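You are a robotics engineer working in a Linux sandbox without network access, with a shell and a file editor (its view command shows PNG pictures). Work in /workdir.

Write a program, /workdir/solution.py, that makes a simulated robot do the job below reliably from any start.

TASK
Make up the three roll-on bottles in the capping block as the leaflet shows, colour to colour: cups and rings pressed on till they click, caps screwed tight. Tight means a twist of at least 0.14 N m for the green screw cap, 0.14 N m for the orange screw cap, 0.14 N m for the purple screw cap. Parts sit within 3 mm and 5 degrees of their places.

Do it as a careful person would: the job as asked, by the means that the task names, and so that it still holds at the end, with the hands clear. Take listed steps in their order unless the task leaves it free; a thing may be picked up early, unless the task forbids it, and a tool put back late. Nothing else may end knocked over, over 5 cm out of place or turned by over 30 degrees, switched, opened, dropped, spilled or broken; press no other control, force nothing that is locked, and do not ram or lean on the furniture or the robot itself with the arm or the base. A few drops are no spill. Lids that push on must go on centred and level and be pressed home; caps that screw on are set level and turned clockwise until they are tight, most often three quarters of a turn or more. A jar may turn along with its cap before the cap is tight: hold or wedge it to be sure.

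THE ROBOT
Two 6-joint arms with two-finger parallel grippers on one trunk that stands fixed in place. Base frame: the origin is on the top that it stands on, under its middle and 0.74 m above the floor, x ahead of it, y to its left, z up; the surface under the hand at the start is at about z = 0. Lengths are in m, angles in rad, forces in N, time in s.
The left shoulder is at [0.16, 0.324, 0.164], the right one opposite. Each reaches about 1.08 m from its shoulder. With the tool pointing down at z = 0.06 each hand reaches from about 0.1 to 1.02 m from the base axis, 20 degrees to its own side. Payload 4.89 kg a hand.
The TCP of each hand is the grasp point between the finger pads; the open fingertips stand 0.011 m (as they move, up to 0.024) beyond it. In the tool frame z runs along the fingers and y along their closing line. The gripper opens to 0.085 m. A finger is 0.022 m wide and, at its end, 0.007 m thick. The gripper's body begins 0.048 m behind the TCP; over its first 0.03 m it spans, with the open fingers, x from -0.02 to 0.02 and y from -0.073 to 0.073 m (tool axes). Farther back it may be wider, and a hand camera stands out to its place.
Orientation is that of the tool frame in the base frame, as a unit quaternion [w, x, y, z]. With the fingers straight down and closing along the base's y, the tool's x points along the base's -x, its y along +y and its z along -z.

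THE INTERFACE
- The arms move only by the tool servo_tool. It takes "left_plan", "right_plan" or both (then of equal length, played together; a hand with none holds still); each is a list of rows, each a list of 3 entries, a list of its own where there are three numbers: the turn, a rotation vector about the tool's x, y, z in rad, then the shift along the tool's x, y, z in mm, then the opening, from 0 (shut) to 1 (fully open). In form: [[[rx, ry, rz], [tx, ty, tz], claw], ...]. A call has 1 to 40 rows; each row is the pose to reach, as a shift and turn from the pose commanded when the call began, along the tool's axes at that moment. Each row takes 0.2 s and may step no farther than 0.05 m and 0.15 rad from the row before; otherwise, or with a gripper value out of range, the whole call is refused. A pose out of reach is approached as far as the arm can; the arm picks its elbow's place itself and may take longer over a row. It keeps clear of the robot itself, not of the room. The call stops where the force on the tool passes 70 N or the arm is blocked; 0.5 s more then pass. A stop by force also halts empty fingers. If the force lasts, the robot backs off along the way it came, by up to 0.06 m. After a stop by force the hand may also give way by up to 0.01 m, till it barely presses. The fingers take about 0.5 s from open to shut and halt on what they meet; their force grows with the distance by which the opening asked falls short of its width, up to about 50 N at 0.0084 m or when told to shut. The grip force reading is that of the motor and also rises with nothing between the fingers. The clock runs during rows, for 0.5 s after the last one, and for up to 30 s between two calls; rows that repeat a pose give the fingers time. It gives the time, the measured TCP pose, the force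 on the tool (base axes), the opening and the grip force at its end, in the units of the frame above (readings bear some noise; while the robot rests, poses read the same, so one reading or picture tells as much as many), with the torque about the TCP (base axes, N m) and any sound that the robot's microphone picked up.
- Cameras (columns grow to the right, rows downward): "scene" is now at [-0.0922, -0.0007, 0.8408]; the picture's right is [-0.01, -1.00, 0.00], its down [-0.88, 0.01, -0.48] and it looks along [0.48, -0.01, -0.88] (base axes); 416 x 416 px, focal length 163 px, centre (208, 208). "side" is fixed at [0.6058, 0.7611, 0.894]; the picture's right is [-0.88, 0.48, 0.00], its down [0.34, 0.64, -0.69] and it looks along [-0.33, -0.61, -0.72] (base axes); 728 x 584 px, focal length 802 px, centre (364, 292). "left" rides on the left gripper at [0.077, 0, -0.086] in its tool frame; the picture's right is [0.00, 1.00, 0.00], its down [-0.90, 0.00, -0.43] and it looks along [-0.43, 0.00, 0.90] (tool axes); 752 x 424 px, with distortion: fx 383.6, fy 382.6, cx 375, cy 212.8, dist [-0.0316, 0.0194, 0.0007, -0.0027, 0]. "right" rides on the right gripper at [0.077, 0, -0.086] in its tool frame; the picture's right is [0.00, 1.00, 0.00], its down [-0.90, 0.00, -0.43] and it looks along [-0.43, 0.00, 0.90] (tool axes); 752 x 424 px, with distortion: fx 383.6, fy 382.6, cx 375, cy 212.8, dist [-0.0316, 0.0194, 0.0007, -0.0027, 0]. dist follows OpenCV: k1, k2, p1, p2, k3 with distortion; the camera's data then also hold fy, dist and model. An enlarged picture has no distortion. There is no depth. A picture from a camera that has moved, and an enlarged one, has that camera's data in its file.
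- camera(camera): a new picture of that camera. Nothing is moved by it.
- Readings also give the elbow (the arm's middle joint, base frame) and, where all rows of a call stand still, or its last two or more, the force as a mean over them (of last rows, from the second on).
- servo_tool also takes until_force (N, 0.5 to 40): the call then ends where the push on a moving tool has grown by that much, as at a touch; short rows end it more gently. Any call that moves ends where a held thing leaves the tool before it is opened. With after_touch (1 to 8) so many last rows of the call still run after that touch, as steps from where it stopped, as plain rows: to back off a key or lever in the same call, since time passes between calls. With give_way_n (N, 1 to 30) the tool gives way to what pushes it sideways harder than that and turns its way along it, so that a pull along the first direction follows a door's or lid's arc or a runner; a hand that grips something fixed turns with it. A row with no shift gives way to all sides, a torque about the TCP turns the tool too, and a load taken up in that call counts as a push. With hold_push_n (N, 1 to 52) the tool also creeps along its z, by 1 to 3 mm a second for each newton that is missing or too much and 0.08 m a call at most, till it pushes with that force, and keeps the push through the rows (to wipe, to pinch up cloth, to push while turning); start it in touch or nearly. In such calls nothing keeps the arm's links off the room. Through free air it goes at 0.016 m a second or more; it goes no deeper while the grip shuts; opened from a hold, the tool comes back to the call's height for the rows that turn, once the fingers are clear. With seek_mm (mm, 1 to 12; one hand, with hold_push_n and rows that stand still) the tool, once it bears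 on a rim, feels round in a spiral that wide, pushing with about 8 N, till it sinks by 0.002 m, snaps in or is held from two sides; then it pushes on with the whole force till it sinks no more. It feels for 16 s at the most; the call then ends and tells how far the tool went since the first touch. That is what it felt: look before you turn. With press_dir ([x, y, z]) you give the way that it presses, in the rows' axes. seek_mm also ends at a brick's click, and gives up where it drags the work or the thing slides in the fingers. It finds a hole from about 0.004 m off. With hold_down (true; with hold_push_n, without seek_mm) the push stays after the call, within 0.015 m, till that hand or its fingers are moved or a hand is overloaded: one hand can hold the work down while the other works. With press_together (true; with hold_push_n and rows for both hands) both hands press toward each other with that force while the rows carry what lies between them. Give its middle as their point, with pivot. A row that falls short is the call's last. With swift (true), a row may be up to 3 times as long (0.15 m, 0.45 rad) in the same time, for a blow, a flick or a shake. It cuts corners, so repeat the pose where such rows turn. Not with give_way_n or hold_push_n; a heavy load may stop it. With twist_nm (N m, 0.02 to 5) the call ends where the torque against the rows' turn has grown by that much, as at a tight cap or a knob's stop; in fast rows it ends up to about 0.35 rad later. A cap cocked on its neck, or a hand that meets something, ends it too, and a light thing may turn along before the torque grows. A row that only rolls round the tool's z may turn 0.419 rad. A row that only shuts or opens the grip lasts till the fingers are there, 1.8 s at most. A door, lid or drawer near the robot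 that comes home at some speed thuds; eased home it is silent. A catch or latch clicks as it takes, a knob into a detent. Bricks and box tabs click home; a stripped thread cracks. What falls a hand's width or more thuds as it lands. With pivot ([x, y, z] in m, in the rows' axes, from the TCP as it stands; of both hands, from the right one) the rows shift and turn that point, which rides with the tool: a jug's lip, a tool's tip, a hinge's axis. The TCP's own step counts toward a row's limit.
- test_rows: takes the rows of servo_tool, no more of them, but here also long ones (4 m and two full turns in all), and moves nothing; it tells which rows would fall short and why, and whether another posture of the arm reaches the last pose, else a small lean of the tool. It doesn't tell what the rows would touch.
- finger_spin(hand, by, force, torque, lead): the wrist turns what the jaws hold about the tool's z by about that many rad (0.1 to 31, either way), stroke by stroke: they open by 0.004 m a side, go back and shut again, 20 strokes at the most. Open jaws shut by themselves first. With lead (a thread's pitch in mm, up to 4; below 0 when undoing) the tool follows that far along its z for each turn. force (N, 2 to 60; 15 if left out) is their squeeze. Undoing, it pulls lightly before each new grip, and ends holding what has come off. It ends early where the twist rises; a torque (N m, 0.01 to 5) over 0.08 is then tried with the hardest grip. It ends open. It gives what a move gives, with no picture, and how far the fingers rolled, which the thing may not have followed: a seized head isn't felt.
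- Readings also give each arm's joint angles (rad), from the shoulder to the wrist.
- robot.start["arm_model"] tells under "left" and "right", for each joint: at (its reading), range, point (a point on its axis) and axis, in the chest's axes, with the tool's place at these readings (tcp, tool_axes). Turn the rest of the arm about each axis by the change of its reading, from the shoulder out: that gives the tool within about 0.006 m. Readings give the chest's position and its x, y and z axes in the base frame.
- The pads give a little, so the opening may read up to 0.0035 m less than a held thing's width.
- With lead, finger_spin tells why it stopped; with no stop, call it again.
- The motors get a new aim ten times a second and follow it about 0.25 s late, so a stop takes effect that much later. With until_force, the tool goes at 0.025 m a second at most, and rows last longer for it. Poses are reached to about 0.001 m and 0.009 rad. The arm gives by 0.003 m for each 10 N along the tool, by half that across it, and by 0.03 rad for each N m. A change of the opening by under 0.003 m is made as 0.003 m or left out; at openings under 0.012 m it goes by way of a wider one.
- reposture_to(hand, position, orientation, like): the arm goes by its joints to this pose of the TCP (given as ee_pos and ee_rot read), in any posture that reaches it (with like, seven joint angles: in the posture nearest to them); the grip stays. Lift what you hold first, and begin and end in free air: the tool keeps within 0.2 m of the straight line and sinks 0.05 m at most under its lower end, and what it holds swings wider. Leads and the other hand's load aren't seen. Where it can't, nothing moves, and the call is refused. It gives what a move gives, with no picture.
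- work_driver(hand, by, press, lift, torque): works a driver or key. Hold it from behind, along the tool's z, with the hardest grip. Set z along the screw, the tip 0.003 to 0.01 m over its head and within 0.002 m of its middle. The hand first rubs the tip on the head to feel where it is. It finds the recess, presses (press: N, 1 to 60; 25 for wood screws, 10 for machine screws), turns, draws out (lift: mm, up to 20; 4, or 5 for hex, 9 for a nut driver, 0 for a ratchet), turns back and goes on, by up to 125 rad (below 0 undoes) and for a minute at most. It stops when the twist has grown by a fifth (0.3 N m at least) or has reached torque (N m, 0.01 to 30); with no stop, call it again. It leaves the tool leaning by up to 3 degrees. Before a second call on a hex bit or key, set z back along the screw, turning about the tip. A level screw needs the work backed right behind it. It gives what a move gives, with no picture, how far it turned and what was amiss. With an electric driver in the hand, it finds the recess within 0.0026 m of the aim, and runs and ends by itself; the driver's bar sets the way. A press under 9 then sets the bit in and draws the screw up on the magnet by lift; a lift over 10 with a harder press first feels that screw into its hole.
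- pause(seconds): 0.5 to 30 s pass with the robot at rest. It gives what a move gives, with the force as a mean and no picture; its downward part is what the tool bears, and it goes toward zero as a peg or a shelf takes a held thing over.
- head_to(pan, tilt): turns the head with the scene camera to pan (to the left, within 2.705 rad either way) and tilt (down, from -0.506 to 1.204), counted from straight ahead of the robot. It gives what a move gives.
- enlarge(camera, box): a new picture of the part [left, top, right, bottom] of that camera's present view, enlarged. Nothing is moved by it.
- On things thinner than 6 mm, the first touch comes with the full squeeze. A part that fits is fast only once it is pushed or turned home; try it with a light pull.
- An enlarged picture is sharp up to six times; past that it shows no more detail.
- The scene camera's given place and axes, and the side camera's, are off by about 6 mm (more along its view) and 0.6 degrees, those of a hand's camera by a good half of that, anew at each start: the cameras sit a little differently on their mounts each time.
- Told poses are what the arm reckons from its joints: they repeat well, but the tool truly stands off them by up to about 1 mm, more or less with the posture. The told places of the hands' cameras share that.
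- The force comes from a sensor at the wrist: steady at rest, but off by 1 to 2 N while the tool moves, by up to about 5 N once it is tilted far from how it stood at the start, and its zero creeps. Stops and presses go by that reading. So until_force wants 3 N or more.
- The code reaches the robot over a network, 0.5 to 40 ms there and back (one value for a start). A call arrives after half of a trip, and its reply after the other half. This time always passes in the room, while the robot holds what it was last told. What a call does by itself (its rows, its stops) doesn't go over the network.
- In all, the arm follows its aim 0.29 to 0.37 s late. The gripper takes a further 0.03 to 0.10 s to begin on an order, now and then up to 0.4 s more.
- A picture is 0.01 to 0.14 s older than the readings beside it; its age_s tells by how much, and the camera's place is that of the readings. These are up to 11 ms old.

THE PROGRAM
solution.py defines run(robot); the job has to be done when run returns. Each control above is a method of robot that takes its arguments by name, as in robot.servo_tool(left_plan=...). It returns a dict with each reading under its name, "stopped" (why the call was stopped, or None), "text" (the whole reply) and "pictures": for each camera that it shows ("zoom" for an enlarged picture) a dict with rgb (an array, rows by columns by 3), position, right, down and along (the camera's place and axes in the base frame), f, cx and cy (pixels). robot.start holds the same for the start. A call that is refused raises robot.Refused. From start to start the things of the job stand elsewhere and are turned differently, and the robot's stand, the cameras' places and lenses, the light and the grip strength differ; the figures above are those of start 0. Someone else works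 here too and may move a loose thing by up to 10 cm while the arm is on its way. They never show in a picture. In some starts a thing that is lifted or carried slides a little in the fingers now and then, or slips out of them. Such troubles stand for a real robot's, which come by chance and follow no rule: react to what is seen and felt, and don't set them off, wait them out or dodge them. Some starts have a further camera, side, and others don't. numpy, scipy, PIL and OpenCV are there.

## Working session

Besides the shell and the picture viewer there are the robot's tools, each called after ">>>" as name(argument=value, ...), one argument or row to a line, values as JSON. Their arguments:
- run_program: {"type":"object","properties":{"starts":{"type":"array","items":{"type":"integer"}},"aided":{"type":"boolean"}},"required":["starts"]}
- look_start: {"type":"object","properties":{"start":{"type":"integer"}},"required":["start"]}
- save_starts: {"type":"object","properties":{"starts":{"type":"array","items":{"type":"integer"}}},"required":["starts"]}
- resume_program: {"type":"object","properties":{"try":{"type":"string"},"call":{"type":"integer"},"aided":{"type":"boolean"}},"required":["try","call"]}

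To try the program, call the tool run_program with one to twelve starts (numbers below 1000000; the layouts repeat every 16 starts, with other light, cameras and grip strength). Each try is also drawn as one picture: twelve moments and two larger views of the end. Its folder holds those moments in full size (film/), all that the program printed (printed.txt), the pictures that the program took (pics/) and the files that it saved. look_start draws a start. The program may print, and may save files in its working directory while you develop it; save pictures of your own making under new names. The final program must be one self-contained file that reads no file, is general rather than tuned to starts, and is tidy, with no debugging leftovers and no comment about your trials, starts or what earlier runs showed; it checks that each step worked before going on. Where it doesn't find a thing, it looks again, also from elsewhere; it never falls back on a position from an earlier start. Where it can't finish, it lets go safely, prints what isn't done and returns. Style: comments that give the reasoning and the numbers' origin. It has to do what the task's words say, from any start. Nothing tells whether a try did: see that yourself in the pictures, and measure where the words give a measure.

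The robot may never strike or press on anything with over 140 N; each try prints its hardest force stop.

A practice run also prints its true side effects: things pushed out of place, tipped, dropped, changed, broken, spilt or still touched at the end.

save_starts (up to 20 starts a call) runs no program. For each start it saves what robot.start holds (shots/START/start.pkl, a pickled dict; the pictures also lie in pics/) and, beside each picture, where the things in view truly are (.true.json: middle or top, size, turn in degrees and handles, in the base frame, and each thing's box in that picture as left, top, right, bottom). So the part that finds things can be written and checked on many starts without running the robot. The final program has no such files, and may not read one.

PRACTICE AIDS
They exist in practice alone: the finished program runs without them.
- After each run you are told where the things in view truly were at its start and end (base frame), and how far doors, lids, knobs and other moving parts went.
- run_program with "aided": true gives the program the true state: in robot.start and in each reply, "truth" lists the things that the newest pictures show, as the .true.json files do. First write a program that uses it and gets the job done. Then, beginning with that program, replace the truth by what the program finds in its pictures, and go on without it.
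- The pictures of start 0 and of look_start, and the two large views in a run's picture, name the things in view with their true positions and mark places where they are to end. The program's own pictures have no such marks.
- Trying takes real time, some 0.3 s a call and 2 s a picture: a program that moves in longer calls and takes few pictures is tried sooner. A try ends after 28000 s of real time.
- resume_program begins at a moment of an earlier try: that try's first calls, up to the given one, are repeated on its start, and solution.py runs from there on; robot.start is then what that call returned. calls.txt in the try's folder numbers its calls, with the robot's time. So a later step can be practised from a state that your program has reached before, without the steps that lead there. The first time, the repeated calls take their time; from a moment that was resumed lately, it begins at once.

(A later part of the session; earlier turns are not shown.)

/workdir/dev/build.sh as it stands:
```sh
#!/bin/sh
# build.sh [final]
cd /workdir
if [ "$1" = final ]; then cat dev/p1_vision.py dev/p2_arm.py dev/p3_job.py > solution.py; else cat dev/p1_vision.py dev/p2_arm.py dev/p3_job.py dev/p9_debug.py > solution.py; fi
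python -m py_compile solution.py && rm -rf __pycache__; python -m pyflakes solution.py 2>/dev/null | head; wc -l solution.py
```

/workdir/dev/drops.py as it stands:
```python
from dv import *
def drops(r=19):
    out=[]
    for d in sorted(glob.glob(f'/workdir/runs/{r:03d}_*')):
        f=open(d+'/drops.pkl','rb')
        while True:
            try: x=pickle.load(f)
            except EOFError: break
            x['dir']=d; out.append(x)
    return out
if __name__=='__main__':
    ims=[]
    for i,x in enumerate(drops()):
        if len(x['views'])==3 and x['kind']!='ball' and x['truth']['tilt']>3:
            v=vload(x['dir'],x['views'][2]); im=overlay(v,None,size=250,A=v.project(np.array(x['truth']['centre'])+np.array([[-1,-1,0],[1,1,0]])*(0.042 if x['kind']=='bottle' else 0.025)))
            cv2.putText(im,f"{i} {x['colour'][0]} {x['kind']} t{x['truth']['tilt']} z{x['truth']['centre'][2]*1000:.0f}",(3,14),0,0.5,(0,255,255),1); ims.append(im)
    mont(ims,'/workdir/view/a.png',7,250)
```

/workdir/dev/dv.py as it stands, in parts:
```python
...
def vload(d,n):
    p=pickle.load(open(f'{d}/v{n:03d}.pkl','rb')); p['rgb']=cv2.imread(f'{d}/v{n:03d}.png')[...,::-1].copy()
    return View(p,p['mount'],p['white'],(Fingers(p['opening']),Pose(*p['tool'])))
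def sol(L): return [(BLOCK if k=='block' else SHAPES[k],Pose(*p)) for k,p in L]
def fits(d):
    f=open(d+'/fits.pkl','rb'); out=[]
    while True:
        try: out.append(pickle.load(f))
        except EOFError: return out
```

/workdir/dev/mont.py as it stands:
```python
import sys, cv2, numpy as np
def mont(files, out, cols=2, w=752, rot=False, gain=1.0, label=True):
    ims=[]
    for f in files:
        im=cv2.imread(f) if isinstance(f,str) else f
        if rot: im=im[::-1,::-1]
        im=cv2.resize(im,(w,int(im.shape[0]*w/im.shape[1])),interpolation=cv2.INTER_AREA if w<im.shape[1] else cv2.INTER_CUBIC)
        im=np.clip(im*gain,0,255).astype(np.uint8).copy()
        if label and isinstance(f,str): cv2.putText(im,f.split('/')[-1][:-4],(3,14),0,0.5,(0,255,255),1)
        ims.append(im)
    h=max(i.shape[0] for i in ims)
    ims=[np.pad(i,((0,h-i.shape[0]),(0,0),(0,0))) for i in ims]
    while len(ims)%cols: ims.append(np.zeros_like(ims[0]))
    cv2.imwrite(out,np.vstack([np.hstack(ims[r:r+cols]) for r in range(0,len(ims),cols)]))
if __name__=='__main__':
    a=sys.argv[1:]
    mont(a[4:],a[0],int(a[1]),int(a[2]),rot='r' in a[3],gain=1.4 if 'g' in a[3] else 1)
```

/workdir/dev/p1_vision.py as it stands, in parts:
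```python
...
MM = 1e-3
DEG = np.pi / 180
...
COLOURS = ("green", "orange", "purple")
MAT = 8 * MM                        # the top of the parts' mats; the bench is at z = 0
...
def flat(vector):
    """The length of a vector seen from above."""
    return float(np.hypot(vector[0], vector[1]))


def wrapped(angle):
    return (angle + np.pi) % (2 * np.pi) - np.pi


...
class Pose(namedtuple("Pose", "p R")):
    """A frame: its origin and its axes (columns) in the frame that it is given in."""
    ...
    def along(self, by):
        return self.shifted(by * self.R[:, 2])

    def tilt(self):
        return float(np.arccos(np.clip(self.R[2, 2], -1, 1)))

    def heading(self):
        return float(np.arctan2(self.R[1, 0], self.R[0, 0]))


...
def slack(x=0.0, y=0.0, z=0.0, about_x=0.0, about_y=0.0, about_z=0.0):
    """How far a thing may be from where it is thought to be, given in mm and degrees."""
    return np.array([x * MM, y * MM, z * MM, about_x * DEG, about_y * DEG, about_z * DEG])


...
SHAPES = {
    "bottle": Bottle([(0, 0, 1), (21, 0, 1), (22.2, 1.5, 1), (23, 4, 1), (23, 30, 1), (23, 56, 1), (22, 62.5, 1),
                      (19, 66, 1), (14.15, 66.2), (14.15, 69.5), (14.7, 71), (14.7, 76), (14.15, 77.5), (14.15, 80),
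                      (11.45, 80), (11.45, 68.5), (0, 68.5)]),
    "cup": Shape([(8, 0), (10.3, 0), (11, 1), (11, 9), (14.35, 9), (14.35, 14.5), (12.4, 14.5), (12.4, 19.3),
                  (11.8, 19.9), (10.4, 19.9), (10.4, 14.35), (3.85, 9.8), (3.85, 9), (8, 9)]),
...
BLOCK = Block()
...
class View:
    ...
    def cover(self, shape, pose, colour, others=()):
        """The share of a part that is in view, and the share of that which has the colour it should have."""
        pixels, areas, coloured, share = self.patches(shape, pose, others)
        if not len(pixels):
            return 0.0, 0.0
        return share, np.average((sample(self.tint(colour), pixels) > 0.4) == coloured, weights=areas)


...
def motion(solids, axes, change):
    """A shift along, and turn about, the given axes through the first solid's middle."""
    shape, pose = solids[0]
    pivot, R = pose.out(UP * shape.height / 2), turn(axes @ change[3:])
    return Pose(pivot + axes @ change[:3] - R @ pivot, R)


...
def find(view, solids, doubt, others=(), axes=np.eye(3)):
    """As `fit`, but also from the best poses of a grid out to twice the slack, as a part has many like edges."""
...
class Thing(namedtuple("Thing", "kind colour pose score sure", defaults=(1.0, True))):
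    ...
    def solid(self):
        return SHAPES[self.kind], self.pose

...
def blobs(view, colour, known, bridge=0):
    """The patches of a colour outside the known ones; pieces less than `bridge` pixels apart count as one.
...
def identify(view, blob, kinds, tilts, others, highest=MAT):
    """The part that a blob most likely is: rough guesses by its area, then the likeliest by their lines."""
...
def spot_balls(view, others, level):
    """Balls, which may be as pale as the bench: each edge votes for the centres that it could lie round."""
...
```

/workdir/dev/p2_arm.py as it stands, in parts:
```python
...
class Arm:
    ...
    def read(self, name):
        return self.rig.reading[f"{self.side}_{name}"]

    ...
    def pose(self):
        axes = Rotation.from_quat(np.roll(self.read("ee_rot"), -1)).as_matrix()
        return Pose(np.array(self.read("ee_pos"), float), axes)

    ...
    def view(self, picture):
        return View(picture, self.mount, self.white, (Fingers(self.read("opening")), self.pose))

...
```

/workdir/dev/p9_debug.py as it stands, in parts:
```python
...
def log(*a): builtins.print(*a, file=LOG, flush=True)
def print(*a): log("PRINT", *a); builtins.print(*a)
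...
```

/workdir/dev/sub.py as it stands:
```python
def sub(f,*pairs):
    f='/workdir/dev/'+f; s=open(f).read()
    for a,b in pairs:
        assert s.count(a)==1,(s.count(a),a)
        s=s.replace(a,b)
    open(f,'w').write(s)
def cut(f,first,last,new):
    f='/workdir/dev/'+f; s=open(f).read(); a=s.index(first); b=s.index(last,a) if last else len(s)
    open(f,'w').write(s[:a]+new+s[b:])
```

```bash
        loaded, heights = self.held and arm is self.arm, []
        for pose in path:
            points = arm.bulk(pose, arm.claw)
            if loaded:
                points = np.vstack([points, pose.out(self.held.corners[::8])])
            rise = max(0.0, lacking(points, posts, 15 * MM), MAT + 15 * MM - points[:, 2].min())
            heights.append(max(pose.p[2] + rise, 0.0 if loaded else max(arm.aim.p[2], goal.p[2])))
        heights = maximum_filter1d(heights, 3)
        heights = np.minimum(np.maximum.accumulate(heights), np.maximum.accumulate(heights[::-1])[::-1])
        arm.go(*(pose.shifted((height - pose.p[2]) * UP) for pose, height in zip(path, heights)), goal)

    def crowding(self, arm, tool, opening, posts):
        """What a tool pose costs for being near to other things, and for leaving the room.

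        The room is what the parts show to be free: a wall stands a little to the right of them, and the leaflet
        leans back from just behind them.
        """
        points = arm.bulk(tool, opening)
        cost = sum(cost for margin, cost in ((2, 20), (6, 2), (12, 0.3)) if lacking(points, posts, margin * MM) > 0)
        x, y, z = np.vstack([points, points - HOVER * tool.R[:, 2]]).T
        beyond = max(0.0, (x - 0.6 * z).max() - self.bench.room[0], -y.min() - self.bench.room[1])
        return cost + 300 * beyond if beyond < 0.03 and abs(arm.roll(tool)) < arm.ROLL else np.inf

    def cheapest(self, arm, choices):
        """Of choices (cost, tool poses), the first pose of the cheapest one that the arm can go through."""
        refused = []
        for cost, tools in sorted(choices, key=lambda choice: choice[0]):
            # What the arm can reach depends on where its wrist is.
            wrists = np.array([tool.along(-arm.WRIST).p for tool in tools])
            if cost < np.inf and len(refused) < 60 and all(np.abs(wrists - other).max() > 0.015 for other in refused):
                if arm.reaches(*(pose for tool in tools for pose in (tool.along(-HOVER), tool))):
                    return tools[0]
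                refused.append(wrists)
        raise Trouble("it is out of reach")

    def lookout(self, arm, ahead, aside):
        """A pose from which the camera looks steeply down on a field of about 0.3 by 0.6 m."""
        return Pose(self.bench.centre + [ahead, arm.sign * aside, 0.29], posture(0, 15 * DEG))

    def take_turn(self, arm):
        """Gets the other arm out of the way, over its own mat."""
        self.arm, other = arm, self.left if arm is self.right else self.right
        rest = self.lookout(other, 0.0, 0.33) if other is self.left else self.lookout(other, -0.03, 0.26)
        if np.linalg.norm(other.aim.p - rest.p) > 0.02:
            self.travel(other, rest)

    # ---- finding things

    def find_block(self, arm):
        """Looks along the bench ahead till all three labels show; gives that view."""
        for x, y in product((0.3, 0.4, 0.22), (0.0, -0.12, 0.12)):
            self.travel(arm, Pose(np.array([x, y, 0.25]), DOWN))
            view = arm.look()
            arm.white = white_of(view.rgb)
            view = arm.view(view.picture)
            labels = spot_labels(view)
            if len(labels) == len(COLOURS):
                slots = dict(zip(sorted(labels, key=lambda colour: labels[colour][1]), (-1, 0, 1)))
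                block = block_from(labels, slots)
                if block:
                    self.bench.block, self.bench.slots = block, slots
                    return view
        raise Trouble("the block isn't to be seen")

    def calibrate(self, arm):
        """The camera sits up to 7 mm off its told place; views of the empty block from all round tell how."""
        for _ in range(3):
            views = [self.find_block(arm)]
            for aside, height, heading in ((0, 0.14, 1.3), (0.07, 0.115, 0), (-0.07, 0.115, 0), (0, 0.14, -1.3)):
                arm.go(self.bench.block @ Pose(np.array([0, aside, height]), posture(heading)))
                views.append(arm.look())
            mount, block, agree = calibrate(views, self.bench.block, self.bench.slots, [])
            if agree > 0.6:
                arm.mount, self.bench.block = mount, block
                return
        raise Trouble(f"the {arm.side} camera can't be set up on the block")

    def search(self, done):
        """Looks over the bench from one place after another till `done()`, first with the arm that was at work."""
        arms = self.arm, self.left if self.arm is self.right else self.right
        for (ahead, aside), arm in product(((0, 0.25), (-0.08, 0.02), (0.08, 0.22), (-0.07, 0.24), (0.06, 0.02)), arms):
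            if done():
                return
            if aside < 0.24:
                self.take_turn(arm)
            self.travel(arm, self.lookout(arm, ahead, aside))
            view = arm.look()
            self.bench.follow_block(view)
            self.bench.take_in(view)

    def prepare(self):
        bench = self.bench
        self.calibrate(self.right)
        bench.centre = bench.block.p
        self.take_turn(self.left)
        self.calibrate(self.left)
        self.search(lambda: not any(bench.missing(*part) for part in product(KINDS, COLOURS)))
        places = np.array([thing.middle for thing in bench.loose] + [bench.centre + [0.08, -0.3, 0]])
        bench.room = places[:, 0].max() + 0.04, 0.05 - places[:, 1].min()

    def examine(self, arm, thing):
        """A close look from above at a part that may have fallen over, to see how it lies."""
        bench, kind, colour, mark = self.bench, thing.kind, thing.colour, Thing("ball", "white", standing(*thing.middle))
        bench.forget(thing)
        arm.claw = OPEN
        self.travel(arm, grasp(mark, self.choose_grasp(arm, mark)).along(-HOVER - 0.01))
        bench.take_in(arm.look())
        thing = bench.matching(kind, colour)
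        if thing and flat(thing.middle - mark.middle) < 0.03:
            bench.forget(thing)
            found = bench.recognise(arm.look_at([thing], spare=0.02), colour, [kind], TILTS)
            thing = max(found, key=lambda thing: thing.score, default=None)
            if not thing or thing.score < 0.4:
                raise Trouble("how it lies can't be made out")
            bench.loose.append(thing)

    def measure(self, arm, thing, sideways):
        """A loose part's pose from a close look; forgets the part if it isn't there."""
        tilt = 3 * (thing.pose.tilt() % np.pi > DEG)
        doubt = slack(sideways, sideways, 0.3, tilt, tilt, 4 * (thing.facing is not None))
        self.bench.forget(thing)
        view, others = arm.look_at([thing]), self.bench.solids()
        pose, agree = find(view, [thing.solid], doubt + slack(z=2.0), others)
        thing = thing._replace(pose=pose)
        # It rests on the bench, a mat, the block or, if it is a ball, the collar that it came on.
        levels = np.array([0, MAT, BLOCK.height] + [MAT + 4.5 * MM] * (thing.kind == "ball"))
        misses = np.abs(levels - thing.corners[:, 2].min())
        if misses.min() < 4 * MM:
            pose, agree = fit(view, [thing.resting(view, levels[misses.argmin()]).solid], doubt, others)
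            thing = thing._replace(pose=pose)
        if agree < 0.4 or view.cover(*thing.solid, thing.colour, others)[1] < 0.75:
            raise Trouble("it isn't where it was")
        self.bench.loose.append(thing)
        return thing

    # ---- picking up and setting down

    def choose_grasp(self, arm, thing):
        """The plainest turn of the tool that is in reach and keeps clear; if it can, one to turn a fallen part over."""
        if thing.facing is None:
            headings = [(0.2 * abs(heading), heading) for heading in np.arange(-11, 12) * 15 * DEG]
        else:
            headings = [(0, thing.facing), (1, thing.facing + np.pi)]
        ways = [(cost + 3 * lean, posture(heading, lean))
                for (cost, heading), lean in product(headings, np.arange(0, 46, 5) * DEG)]
        if thing.fallen:
            lying = thing.pose.tilt() < 155 * DEG
            ways += [(cost - 2, posture(heading, TUMBLE)) for cost, heading in headings[:1 if lying else None]]
        posts, tools = pillars(self.bench.solids(thing)), [grasp(thing, R) for _, R in ways]
        posts = posts[np.linalg.norm(posts[:, :2] - thing.middle[:2], axis=1) < 0.35]
        return self.cheapest(arm, [(cost + self.crowding(arm, tool, width_of(thing, R) + GAP, posts), [tool])
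                                   for (cost, R), tool in zip(ways, tools)]).R

    def take(self, arm, thing):
        """Grips a loose part and lifts it a little.  It is seen anew on the way and between the open fingers."""
        R = self.choose_grasp(arm, thing)
        width = width_of(thing, R)
        arm.claw = width + GAP
        self.travel(arm, grasp(thing, R).along(-HOVER))
        self.bench.take_in(arm.look())
        if not any(other is thing for other in self.bench.loose):
            raise Trouble("it has been moved")
        thing = self.measure(arm, thing, 2.5)
        if thing.facing is not None:
            R = yaw(wrapped(2 * (thing.facing - heading_of(arm.aim))) / 2) @ R
        tool = grasp(thing, R)
        arm.go(tool.along(-0.045))
        arm.reach(tool)
        thing = self.measure(arm, thing, 1.2)
        if np.linalg.norm(grasp(thing, R).p - arm.pose.p) > 1.5 * MM:
            arm.reach(grasp(thing, R))
        arm.grip(width - SQUEEZE)
        self.bench.forget(thing)
        # The pads set the part square to the closing line, and midway between them.
        pose = arm.pose.inverse() @ thing.pose
        pose = Pose(pose.p, turn(np.cross(pose.R[:, 2], unit(pose.R[:, 2] * [1, 0, 1]))) @ pose.R)
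        self.held = thing._replace(pose=Pose(pose.p * [1, 0, 1], pose.R), sure=not thing.fallen)
        self.check_grip(arm)
        arm.go(arm.aim.shifted(0.02 * UP), step=7 * MM)

    def holding(self, arm):
        return self.held is not None and arm.read("opening") > arm.claw + 0.5 * SQUEEZE

    def check_grip(self, arm):
        if not self.holding(arm):
            raise Trouble("it isn't in the fingers")

    def set_down(self, arm, lean):
        """Sets the held part on the bare bench in front of the block; if it will lie, so that it can be turned over."""
        posts, choices = pillars(self.bench.solids()), []
        opening = arm.claw + SQUEEZE + GAP
        for ahead, aside, heading in product((-0.17, -0.13), (0, -0.06, 0.06), np.arange(-12, 12) * 15 * DEG):
            tool = Pose(np.zeros(3), posture(heading, lean))
            part = self.held._replace(pose=tool @ self.held.pose)
            shift = self.bench.centre + [ahead, aside, 0] - [*part.middle[:2], part.corners[:, 2].min()]
            tools, part = [tool.shifted(shift)], part._replace(pose=part.pose.shifted(shift))
            if part.fallen:
                tools.append(grasp(part, posture(heading if part.facing is None else part.facing, TUMBLE)))
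            cost = 5 * abs(aside) + 0.2 * abs(arm.roll(tools[-1])) + 20 * (lacking(part.corners, posts, 0.02) > 0)
            choices.append((cost + sum(self.crowding(arm, tool, opening, posts) for tool in tools), tools))
        tool = self.cheapest(arm, choices)
        self.travel(arm, tool.shifted(0.025 * UP))
        self.check_grip(arm)
        self.release(arm, 0.04)

    def release(self, arm, depth):
        """Lowers the held part till it rests on something, and lets go of it."""
        arm.feel(arm.aim.shifted(-depth * UP), 5)
        if self.holding(arm):
            self.bench.loose.append(self.held._replace(pose=arm.pose @ self.held.pose, sure=self.held.kind == "ball"))
        self.held = None
        arm.grip(arm.claw + SQUEEZE + GAP)
        arm.go(arm.aim.along(-0.05), step=0.01)

    def pick(self, kind, colour):
        """Finds the part and takes it upright.  A fallen one is first stood up, by a quarter turn at a time."""
        for _ in range(12):
            self.search(lambda: self.bench.matching(kind, colour))
            thing = self.bench.matching(kind, colour)
            if not thing:
                raise Lost("it isn't to be seen")
            aside = thing.middle[1] - self.bench.centre[1]
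            arm = self.arm if abs(aside) < 0.1 else self.left if aside > 0 else self.right
            self.take_turn(arm)
            if not thing.sure:
                self.examine(arm, thing)
                continue
            self.take(arm, thing)
            if not thing.fallen:
                return
            lean = lean_in(arm.aim)
            self.set_down(arm, lean - min(thing.pose.tilt(), np.pi / 2) if lean > TUMBLE - 3 * DEG else lean)
        raise Trouble("it can't be stood up")

    # ---- putting in place

    def seating(self, colour, height):
        """The tool's pose at which the held part's foot is that high over the bottle's, on its axis."""
        goal = self.bench.bottle(colour).along(height)
        if self.held.kind != "bottle":
            # A round part goes on at any turn: take the one that has the camera on the robot's side.
            goal = Pose(goal.p, yaw(-heading_of(self.held.pose.inverse())))
        return goal @ self.held.pose.inverse()

    def see_stack(self, view, colour, others):
        """Corrects the pose of a bottle with all that is on it, or that of the block if the pocket is empty."""
        bench = self.bench
        others = bench.solids(colour=colour) + others
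        if bench.fitted[colour]:
            solids = [thing.solid for thing in bench.stack(colour)]
            pose, agree = find(view, solids, slack(1.5, 1.5, 0.2, 0, 0, 3), others)
            if agree > 0.3:
                bench.seats[colour] = bench.block.inverse() @ pose
        else:
            pose, agree = find(view, [(BLOCK, bench.block)], slack(1.5, 1.5, 0.2, about_z=1), others)
            if agree > 0.3:
                bench.block = pose
        return agree > 0.3

    def see_held(self, arm, view):
        """Corrects the held part's pose: between flat pads it can slide along them and swing about the closing line."""
        tool, swing = arm.pose, self.held.kind != "ball"
        solids, others = [(SHAPES[self.held.kind], tool @ self.held.pose)], self.bench.solids()
        near = find(view, solids, slack(1, 0.4, 1, 0.5, 3 * swing, 1), others, tool.R)
        far = find(view, solids, slack(4, 0.3, 4, 0.5, 8 * swing, 1), others, tool.R)
        pose, agree = far if far.agree > near.agree + 0.08 else near
        if agree < 0.35:
            raise Trouble("it doesn't sit in the fingers as it should")
        self.held = self.held._replace(pose=tool.inverse() @ pose)

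    def set_in(self, arm, colour):
        """Brings the held part over its place, sees both in one picture, and lowers it in by feel."""
        bench, name = self.bench, self.held.kind
        kind = KINDS[name]
        self.travel(arm, self.seating(colour, kind.rim).along(-HOVER + 0.01))
        self.check_grip(arm)
        part = self.held._replace(pose=arm.pose @ self.held.pose)
        view = arm.look_at([part, *bench.stack(colour)]) if bench.fitted[colour] else arm.look()
        self.see_held(arm, view)
        if not self.see_stack(view, colour, [(SHAPES[name], arm.pose @ self.held.pose)]):
            raise Trouble("the bottle's place doesn't look as it should")
        arm.go(self.seating(colour, kind.rim + 0.015), step=0.015)
        arm.feel(self.seating(colour, kind.seat - 4 * MM), 5)

        def height():
            return bench.bottle(colour).into(arm.pose.out(self.held.pose.p))[2]

        self.check_grip(arm)
        if height() > kind.sunk:
            arm.play([arm.aim] * 2, hold_push_n=8, seek_mm=3, press_dir=(-UP @ arm.aim.R).tolist())
        if height() > kind.sunk:
            raise Trouble("it doesn't go in")
        self.held = None
        bench.seat(name, colour)
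        arm.grip(kind.width + 0.01)
        arm.go(arm.aim.shifted(0.03 * UP), step=0.01)

    def over(self, colour, height, opening, heading=0.0):
        """The upright tool's pose at which its fingertips are that high over the bottle's foot, on its axis."""
        return Pose(self.bench.bottle(colour).along(height + tip_depth(opening)).p, posture(heading))

    def inspect(self, arm, colour):
        """A close look at a bottle.  Gives how far its top part stands above its seat; None if it isn't on properly."""
        bench = self.bench
        top = bench.stack(colour)[-1]
        self.travel(arm, self.over(colour, KINDS[top.kind].seat + SHAPES[top.kind].height + 0.03, arm.claw))
        view = arm.look_at(bench.stack(colour))
        if not self.see_stack(view, colour, []):
            return None
        *below, top = bench.stack(colour)
        others, tilt = bench.solids(colour=colour) + [thing.solid for thing in below], 2 * (top.kind != "ball")
        pose, agree = find(view, [top.solid], slack(0.25, 0.25, 2, tilt, tilt), others)
        if agree < 0.3 or pose.tilt() > 6 * DEG or view.cover(top.solid[0], pose, top.colour, others)[1] < 0.75:
            return None
        return bench.bottle(colour).into(pose.p)[2] - KINDS[top.kind].seat

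    def in_place(self, arm, kind, colour):
        """Whether the part sits on its bottle, also if it only fell there."""
        self.bench.seat(kind, colour)
        if self.inspect(arm, colour) is None:
            del self.bench.fitted[colour][kind]
        return kind in self.bench.fitted[colour]

    def press(self, arm, name, colour):
        """Presses a cup or ring home with both fingertips, till it clicks."""
        kind = KINDS[name]
        top = kind.seat + SHAPES[name].height
        if self.rig.clicks == self.clicks:
            arm.claw = kind.press
            arm.go(self.over(colour, top + 0.01, kind.press), step=0.01)
            arm.feel(self.over(colour, top - 0.02, kind.press), 36)
            if self.rig.clicks == self.clicks:
                arm.play([arm.aim] * 20, hold_push_n=50)
            arm.go(self.over(colour, top + 0.03, kind.press), step=0.01)
        if self.rig.clicks == self.clicks:
            raise Trouble("it doesn't click")
        self.bench.fitted[colour][name] = kind.seat

    def take_cap(self, arm, colour, heading):
        """Grips the cap on its bottle; gives the torque that read before."""
        kind = KINDS["cap"]
        arm.claw = kind.width + 0.012
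        tool = self.over(colour, self.bench.fitted[colour]["cap"] + 0.02, kind.width, heading)
        arm.go(tool.shifted(max(0.0, arm.aim.p[2] - tool.p[2]) * UP), tool)
        zero = arm.read("ft_torque")[2]
        arm.grip(kind.width - SQUEEZE)
        return zero

    def stroke(self, arm, colour):
        """One clockwise stroke of the wrist on the cap; tells whether it came tight."""
        zero = self.take_cap(arm, colour, arm.bearing(arm.aim) + arm.ROLL)
        start, tight = arm.pose.p[2], False
        # The light push starts the thread and follows it down; the stroke leaves 0.9 rad for the steps after it.
        rolls = np.arange(0.24, 2 * arm.ROLL - 0.8, 0.24)
        if not arm.play([arm.aim @ standing(0, 0, 0, roll) for roll in rolls], hold_push_n=4, twist_nm=0.14):
            # That stop takes the twist off, so it is read in small steps that end with the twist still on.
            for _ in range(12):
                arm.go(arm.aim @ standing(0, 0, 0, 0.07))
                tight = arm.read("ft_torque")[2] - zero >= TIGHT
                if tight:
                    break
        fitted = self.bench.fitted[colour]
        fitted["cap"] = max(fitted["cap"] + arm.pose.p[2] - start, KINDS["cap"].seat)
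        arm.grip(KINDS["cap"].width + 0.012)
        return tight

    def screw(self, arm, colour):
        if not any(self.stroke(arm, colour) for _ in range(6)):
            raise Trouble("it doesn't come tight")
        for _ in range(4):
            proud = self.inspect(arm, colour)
            if proud is None or proud > 2 * MM:
                raise Trouble("it jams before it is down")
            # The bottle has turned along as far as its pocket lets it: turn it back by the cap, which takes no twist.
            off = self.bench.seats[colour].heading()
            if abs(off) < 2 * DEG:
                return
            self.take_cap(arm, colour, 0.0)
            arm.go(arm.aim @ standing(0, 0, 0, off))
            arm.grip(KINDS["cap"].width + 0.012)
            self.bench.seats[colour] @= standing(0, 0, 0, -off)
        raise Trouble("the bottle doesn't stand square")

    # ---- the steps and their mishaps

    def fit_part(self, kind, colour, again):
        threaded = self.bench.fitted[colour].get("cap", np.inf) < KINDS["cap"].seat + 5 * MM
        if not threaded and (self.held or not again or not self.in_place(self.arm, kind, colour)):
            if not self.held:
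                self.pick(kind, colour)
            self.set_in(self.arm, colour)
            if not self.in_place(self.arm, kind, colour):
                raise Trouble("it doesn't sit as it should")
        if KINDS[kind].press:
            self.press(self.arm, kind, colour)
        elif kind == "cap":
            self.screw(self.arm, colour)

    def regroup(self, keep):
        """After a trouble: backs off and looks what lies under the hand.  `keep` a held part, or set it down."""
        arm = self.arm
        if not self.holding(arm):
            if self.held:
                self.rig.call("pause", seconds=2)   # what has fallen comes to rest
            self.held = None
            arm.grip(max(arm.claw, arm.read("opening") + 0.01))
        arm.move(arm.aim.shifted(np.clip(0.25 - arm.aim.p[2], 0, 0.05) * UP))
        view = arm.look()
        self.bench.follow_block(view)
        if not self.held:
            self.bench.take_in(view)
        elif not (keep and self.held.sure):
            self.set_down(arm, lean_in(arm.aim))

    def step(self, kind, colour):
        """Fits one part, with up to seven tries.  A part that twice doesn't go in is set down and gripped anew."""
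        self.clicks = self.rig.clicks
        for attempt in range(7):
            try:
                if attempt:
                    self.regroup(keep=attempt % 2)
                self.fit_part(kind, colour, again=attempt > 0)
                return True
            except Trouble as trouble:
                print(f"{colour} {kind}: {trouble}")
                if isinstance(trouble, Lost):
                    break
        self.let_go()
        return False

    def let_go(self):
        try:
            self.regroup(keep=False)
        except Trouble:
            if self.held:
                self.release(self.arm, self.arm.aim.p[2])

    def do(self, left_to_do):
        """Takes the leaflet's steps in turn, each for all bottles, beginning with the one farthest from the parts."""
        self.prepare()
        going = sorted(COLOURS, key=self.bench.slots.get)
        for kind in KINDS:
            for colour in going[::-1] if kind in ("ring", "cap") else going[:]:
                if self.step(kind, colour):
                    left_to_do[colour].remove(kind)
                else:
                    going.remove(colour)


def run(robot):
    job, left_to_do = Job(robot), {colour: list(KINDS) for colour in COLOURS}
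    try:
        job.do(left_to_do)
    except Trouble as trouble:
        print("Stopped:", trouble)
    for arm in (job.left, job.right):
        arm.move(arm.aim.shifted(max(0.0, 0.3 - arm.aim.p[2]) * UP))
    for colour, kinds in left_to_do.items():
        print(f"{colour}: " + ("not done: " + ", ".join(kinds) if kinds else "done"))
E
python - <<'E'
from sub import *
sub('p2_arm.py',('''    def grip(self, opening):''','''    def reach(self, goal):
        """Goes gently down round a part.  A touch in the last 3 mm is the fingertips on what it stands on."""
        if not self.move(goal, step=5 * MM, until_force=6):
            if np.linalg.norm(self.pose.p - goal.p) > 3 * MM:
                raise Trouble("the fingers meet something")
            self.go(self.aim.shifted(MM * UP))

    def grip(self, opening):'''))
sub('p9_debug.py',('''("travel", "lookout", "take_turn", "grasp", "seating", "over", "lowered", "check_grip", "do", "outside", "holding")''','''("travel", "lookout", "take_turn", "crowding", "cheapest", "seating", "over", "check_grip", "do", "holding", "step")'''),
('''Bench.take_in = take_in
''','''Bench.take_in = take_in
_recognise = Bench.recognise
def recognise(self, view, colour, kinds, tilts):
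    was = INNER[0]; INNER[0] = 1; t = time.time()
    try: r = _recognise(self, view, colour, kinds, tilts)
    finally: INNER[0] = was
    if self.room: log("  " * DEPTH[0] + f"recognise {brief(view)} {colour} {kinds} -> {brief([x for x in r if x.kind])} [{time.time()-t:.1f}s]")
    return r
Bench.recognise = recognise
'''),
('''{brief(x.pose)} s={x.score:.2f}>"''','''{brief(x.pose)} mid={x.middle/MM} tilt={x.pose.tilt()/DEG:.0f} s={x.score:.2f}{'' if x.sure else ' ?'}>"'''))
src=open('/workdir/dev/p1_vision.py').read()+open('/workdir/dev/p2_arm.py').read()+open('/workdir/dev/p3_job.py').read()
exec(src)
np.set_printoptions(suppress=True,precision=1)
def old(thing,R):
    kind, slope = KINDS[thing.kind], R[2, 0]
    x = -7 * MM * np.clip(slope / 0.3, -1, 1)
    crossing = thing.pose.p + UP * (kind.tip + (11 * MM - abs(x)) * abs(slope))
    return Pose(crossing - R @ [x, 0, tip_depth(kind.width)], R)
t=Thing('ring','green',standing(0,0,0))
for l in (0,5,15,30,45,-20): print(l,(grasp(t,posture(.5,l*DEG)).p-old(t,posture(.5,l*DEG)).p)/MM)
for k in COLOURED:
  for tilt,h,l in ((90,0,55),(90,0,0),(90,0,20),(90,180,20),(67,0,55),(180,0,55),(180,0,0),(180,0,30)):
    t=Thing(k,'green',Pose(np.zeros(3),pitch(tilt*DEG))); R=posture(h*DEG,l*DEG); g=grasp(t,R); d=tip_depth(width_of(t,R))
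    C=g.out(np.array([[-.011,0,d],[.011,0,d]]))
    print(k,tilt,h,l,'corners in part',(t.pose.into(C)[:,[0,2]]/MM).ravel(),'clear',round((C[:,2].min()-t.corners[:,2].min())/MM,1))
E
```

```text
0 [0. 0. 0.]
5 [0.2 0.1 0. ]
15 [0. 0. 0.]
30 [0. 0. 0.]
45 [0. 0. 0.]
-20 [-0. -0.  0.]
bottle 90 0 55 corners in part [11.5 58.6 -6.5 46. ] clear 5.0
bottle 90 0 0 corners in part [11.5 68.  11.5 46. ] clear 5.0
bottle 90 0 20 corners in part [11.5 66.7  4.  46. ] clear 5.0
bottle 90 180 20 corners in part [11.5 13.3  4.  34. ] clear 5.0
bottle 67 0 55 corners in part [ 11.5  50.6 -10.   46. ] clear 23.2
bottle 180 0 55 corners in part [-1.1 34.  11.5 16. ] clear 46.0
bottle 180 0 0 corners in part [-11.  34.  11.  34.] clear 46.0
bottle 180 0 30 corners in part [-7.6 34.  11.5 23. ] clear 46.0
cup 90 0 55 corners in part [11.5 18.1 -6.5  5.5] clear 2.9
cup 90 0 0 corners in part [11.5 27.5 11.5  5.5] clear 2.9
cup 90 0 20 corners in part [11.5 26.2  4.   5.5] clear 2.9
cup 90 180 20 corners in part [11.5 -6.3  4.  14.4] clear 2.8
cup 67 0 55 corners in part [ 11.5  10.1 -10.    5.5] clear 3.1
cup 180 0 55 corners in part [-1.1 14.4 11.5 -3.6] clear 5.5
cup 180 0 0 corners in part [-11.   14.4  11.   14.4] clear 5.5
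cup 180 0 30 corners in part [-7.6 14.4 11.5  3.4] clear 5.5
ring 90 0 55 corners in part [11.5 13.8 -6.5  1.2] clear 3.2
ring 90 0 0 corners in part [11.5 23.2 11.5  1.2] clear 3.2
ring 90 0 20 corners in part [11.5 21.9  4.   1.2] clear 3.2
ring 90 180 20 corners in part [ 11.5 -10.8   4.    9.9] clear 3.2
ring 67 0 55 corners in part [ 11.5   5.8 -10.    1.2] clear 5.2
ring 180 0 55 corners in part [-1.1  9.9 11.5 -8.1] clear 1.2
ring 180 0 0 corners in part [-11.    9.9  11.    9.9] clear 1.2
ring 180 0 30 corners in part [-7.6  9.9 11.5 -1.1] clear 1.2
cap 90 0 55 corners in part [11.5 26.6 -6.5 14. ] clear 6.7
cap 90 0 0 corners in part [11.5 36.  11.5 14. ] clear 6.7
cap 90 0 20 corners in part [11.5 34.7  4.  14. ] clear 6.7
cap 90 180 20 corners in part [11.5  9.3  4.  30. ] clear 6.6
cap 67 0 55 corners in part [ 11.5  18.6 -10.   14. ] clear 13.4
cap 180 0 55 corners in part [-1.1 30.  11.5 12. ] clear 14.0
cap 180 0 0 corners in part [-11.  30.  11.  30.] clear 14.0
cap 180 0 30 corners in part [-7.6 30.  11.5 19. ] clear 14.0
```

```bash
cd /workdir/dev && cat > t33.py <<'E'
# seat check: present vs absent
from dv import *
from multiprocessing import Pool
import re
SEAT=dict(bottle=0,cup=72,ball=81,ring=87,cap=72); K=list(SEAT)
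def one(d):
    out=[]; L=open(d+'/log.txt').read()
    col={int(n):c for n,c in re.findall(r'see_stack\(view(\d+), (\w+), \[\]\)',L)}
    F=[f for f in fits(d) if f['n'] in col and abs(f['doubt'][0]-1.5*MM)<1e-9]
    for f in F:
        v=vload(d,f['n']); S=sol(f['solids']); O=sol(f['others']); c=col[f['n']]; kinds=[k for k,_ in f['solids']]
        tests=[(kinds[-1],S[-1][1],S[:-1],1)]
        if kinds[-1]!='cap':
            k=K[len(kinds)]; tests.append((k,S[0][1].along(SEAT[k]*MM),S,0))
        for k,p,below,present in tests:
            t=2*(k!='ball'); pose,a=find(v,[(SHAPES[k],p)],slack(.25,.25,2,t,t),O+below)
            out.append((k,present,a,v.cover(SHAPES[k],pose,'white' if k=='ball' else c,O+below)[1],pose.tilt()/DEG,(pose.p-p.p)[2]/MM,d[-8:],f['n']))
    return out
if __name__=='__main__':
    R=sum(Pool(2).map(one,sorted(glob.glob('/workdir/runs/018_start*')),1),[])
    pickle.dump(R,open('/tmp/t33.pkl','wb'))
    for k in K:
        for p in (1,0):
            X=np.array([r[2:6] for r in R if r[0]==k and r[1]==p])
            if len(X): print(k,p,len(X),'agree',np.percentile(X[:,0],[0,10,50,90,100]),'cover',np.percentile(X[:,1],[0,10,50,90,100]),'tilt',X[:,2].max().round(1),'dz',X[:,3].min().round(1),X[:,3].max().round(1))
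E
time python t33.py
```

```text
multiprocessing.pool.RemoteTraceback: 
"""
Traceback (most recent call last):
  File "/workdir/dev/t33.py", line 9, in one
    F=[f for f in fits(d) if f['n'] in col and abs(f['doubt'][0]-1.5*MM)<1e-9]
                  ~~~~^^^
  File "/workdir/dev/dv.py", line 31, in fits
    f=open(d+'/fits.pkl','rb'); out=[]
FileNotFoundError: [Errno 2] No such file or directory: '/workdir/runs/018_start6/fits.pkl'
"""

The above exception was the direct cause of the following exception:

Traceback (most recent call last):
  File "/workdir/dev/t33.py", line 20, in <module>
    R=sum(Pool(2).map(one,sorted(glob.glob('/workdir/runs/018_start*')),1),[])
          ~~~~~~~~~~~^^^^^^^^^^^^^^^^^^^^^^^^^^^^^^^^^^^^^^^^^^^^^^^^^^^^^
FileNotFoundError: [Errno 2] No such file or directory: '/workdir/runs/018_start6/fits.pkl'

real	0m53.409s
user	1m36.451s
sys	0m1.472s
```

```bash
cd /workdir/dev && python - <<'E'
from sub import *
sub('dv.py',("def fits(d):\n","def fits(d):\n    if not os.path.exists(d+'/fits.pkl'): return []\n"))
E
time python t33.py
```

```text
bottle 1 30 agree [0.62 0.65 0.7  0.75 0.77] cover [0.84 0.89 0.95 0.96 0.97] tilt 0.4 dz -0.1 0.4
cup 1 28 agree [0.55 0.57 0.62 0.68 0.72] cover [0.95 0.96 0.99 1.   1.  ] tilt 0.4 dz 0.2 0.7
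cup 0 30 agree [0.09 0.21 0.24 0.26 0.26] cover [0.45 0.51 0.56 0.74 0.8 ] tilt 3.8 dz -4.8 0.4
ball 1 28 agree [0.9  0.92 0.95 0.96 0.97] cover [0.94 0.95 0.97 0.98 0.99] tilt 0.0 dz -0.4 0.3
ball 0 28 agree [0.35 0.44 0.5  0.54 0.56] cover [0.   0.   0.   0.01 0.02] tilt 0.0 dz -1.5 -0.1
ring 1 28 agree [0.71 0.78 0.82 0.87 0.9 ] cover [0.92 0.93 0.98 1.   1.  ] tilt 0.4 dz -0.9 -0.3
ring 0 28 agree [0.18 0.19 0.22 0.24 0.25] cover [0.56 0.57 0.58 0.62 0.63] tilt 7.4 dz -3.1 -2.3
cap 1 84 agree [0.7  0.76 0.85 0.89 0.92] cover [0.94 0.96 0.99 1.   1.  ] tilt 1.6 dz -0.6 0.4
cap 0 28 agree [0.08 0.08 0.12 0.14 0.15] cover [0.5  0.51 0.53 0.55 0.55] tilt 1.9 dz 1.4 4.3
real	1m1.278s
user	1m55.475s
sys	0m1.208s
```

```bash
cd /workdir/dev && python - <<'E'
from sub import *
sub('p3_job.py',("if agree < 0.3 or pose.tilt() > 6 * DEG or view.cover(top.solid[0], pose, top.colour, others)[1] < 0.75:","if agree < 0.4 or pose.tilt() > 6 * DEG or view.cover(top.solid[0], pose, top.colour, others)[1] < 0.7:"))
E
cat > t34.py <<'E'
# two-stage see_held on logged views; also with the prior displaced
from dv import *
from multiprocessing import Pool
def one(d):
    out=[]; rng=np.random.default_rng(1)
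    for f in fits(d):
        if abs(f['doubt'][0]-MM)>1e-9 or abs(f['doubt'][1]-.4*MM)>1e-9: continue
        v=vload(d,f['n']); k=f['solids'][0][0]; O=sol(f['others']); A=f['axes']; sw=k!='ball'; prior=Pose(*f['prior'])
        def two(p):
            S=[(SHAPES[k],p)]; t=time.time()
            return find(v,S,slack(1,.4,1,.5,3*sw,1),O,A),find(v,S,slack(4,.3,4,.5,8*sw,1),O,A),time.time()-t
        n,w,t=two(prior); ch=np.r_[rng.uniform(-5,5)*MM,0,rng.uniform(-6,6)*MM,0,rng.uniform(-10,10)*DEG*sw,0]
        n2,w2,_=two(motion([(SHAPES[k],prior)],A,ch)@prior); b=w2 if w2.agree>n2.agree+.08 else n2
        out.append((k,n.agree,w.agree,np.linalg.norm(w.pose.p-n.pose.p)/MM,b.agree,flat(b.pose.p-n.pose.p)/MM,t,d[-8:],f['n']))
    return out
if __name__=='__main__':
    R=sum(Pool(2).map(one,sorted(glob.glob('/workdir/runs/018_start*')),1),[])
    pickle.dump(R,open('/tmp/t34.pkl','wb'))
    for k in ('bottle','cup','ball','ring','cap'):
        X=np.array([r[1:7] for r in R if r[0]==k])
        print(k,len(X),'near',np.percentile(X[:,0],[0,10,50]),'far-near max',(X[:,1]-X[:,0]).max().round(2),'displaced: agree',np.percentile(X[:,3],[0,10,50]),'err',np.percentile(X[:,4],[50,80,90,100]),'t',X[:,5].max().round(1))
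E
cat > t35.py <<'E'
# identify with all tilts on logged hover zooms of standing parts
from dv import *
from multiprocessing import Pool
def one(d):
    out=[]
    for f in fits(d):
        k=f['solids'][0][0]
        if abs(f['doubt'][0]-2.5*MM)>1e-9 or k=='ball' or f['agree']<.4: continue
        v=vload(d,f['n']); O=sol(f['others']); p=Pose(*f['solids'][0][1]); t=time.time()
        c=max(COLOURS,key=lambda c:v.cover(SHAPES[k],p,c,O)[1])
        B=blobs(v,c,np.zeros(v.rgb.shape[:2],np.uint8)); b=max(B,key=lambda b:b.area)
        r=identify(v,b,[k],range(0,181,30),O,.012)
        out.append((k,r.score,r.pose.tilt()/DEG if r.kind else -1,np.linalg.norm(r.pose.p-p.p)/MM if r.kind else -1,abs(wrapped(r.pose.heading()-p.heading()))/DEG*(k=='bottle') if r.kind else -1,time.time()-t,d[-8:],f['n']))
    return out
if __name__=='__main__':
    R=sum(Pool(2).map(one,sorted(glob.glob('/workdir/runs/018_start*')),1),[])
    pickle.dump(R,open('/tmp/t35.pkl','wb'))
    for k in ('bottle','cup','ring','cap'):
        X=np.array([r[1:6] for r in R if r[0]==k])
        print(k,len(X),'score',np.percentile(X[:,0],[0,10,50]),'tilt',np.sort(X[:,1])[-4:],'err',np.sort(X[:,2])[-4:],'head',np.sort(X[:,3])[-3:],'t',X[:,4].max().round(1))
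E
cat > t36.py <<'E'
from drops import *
for i,x in enumerate(drops()):
    if x['kind']=='ball' and len(x['views'])>=2:
        O=[(SHAPES[k],Pose(*p)) for k,c,p in x['things']]+[(BLOCK,Pose(*x['block']))]; c=np.array(x['truth']['centre']); s=f'{i} {c*1000}'
        for n in x['views'][:2]:
            v=vload(x['dir'],n); B=spot_balls(v,O,MAT)+spot_balls(v,O,BLOCK.height)
            good=[b for b in B if np.linalg.norm(b.middle-c)<.025]; bad=[b.score for b in B if np.linalg.norm(b.middle-c)>=.025]
            g=max(good,key=lambda b:b.score,default=None)
            s+=f" | {g and round(g.score,2)} e{g and np.round((g.middle-c)*1000)} false {max(bad,default=0):.2f}"
        print(s)
E
nohup sh -c "python t36.py > /tmp/t36.txt 2>&1; python t34.py > /tmp/t34.txt 2>&1; python t35.py > /tmp/t35.txt 2>&1" > /dev/null 2>&1 &
cd /workdir && sh dev/build.sh
```

```text
1635 solution.py
```

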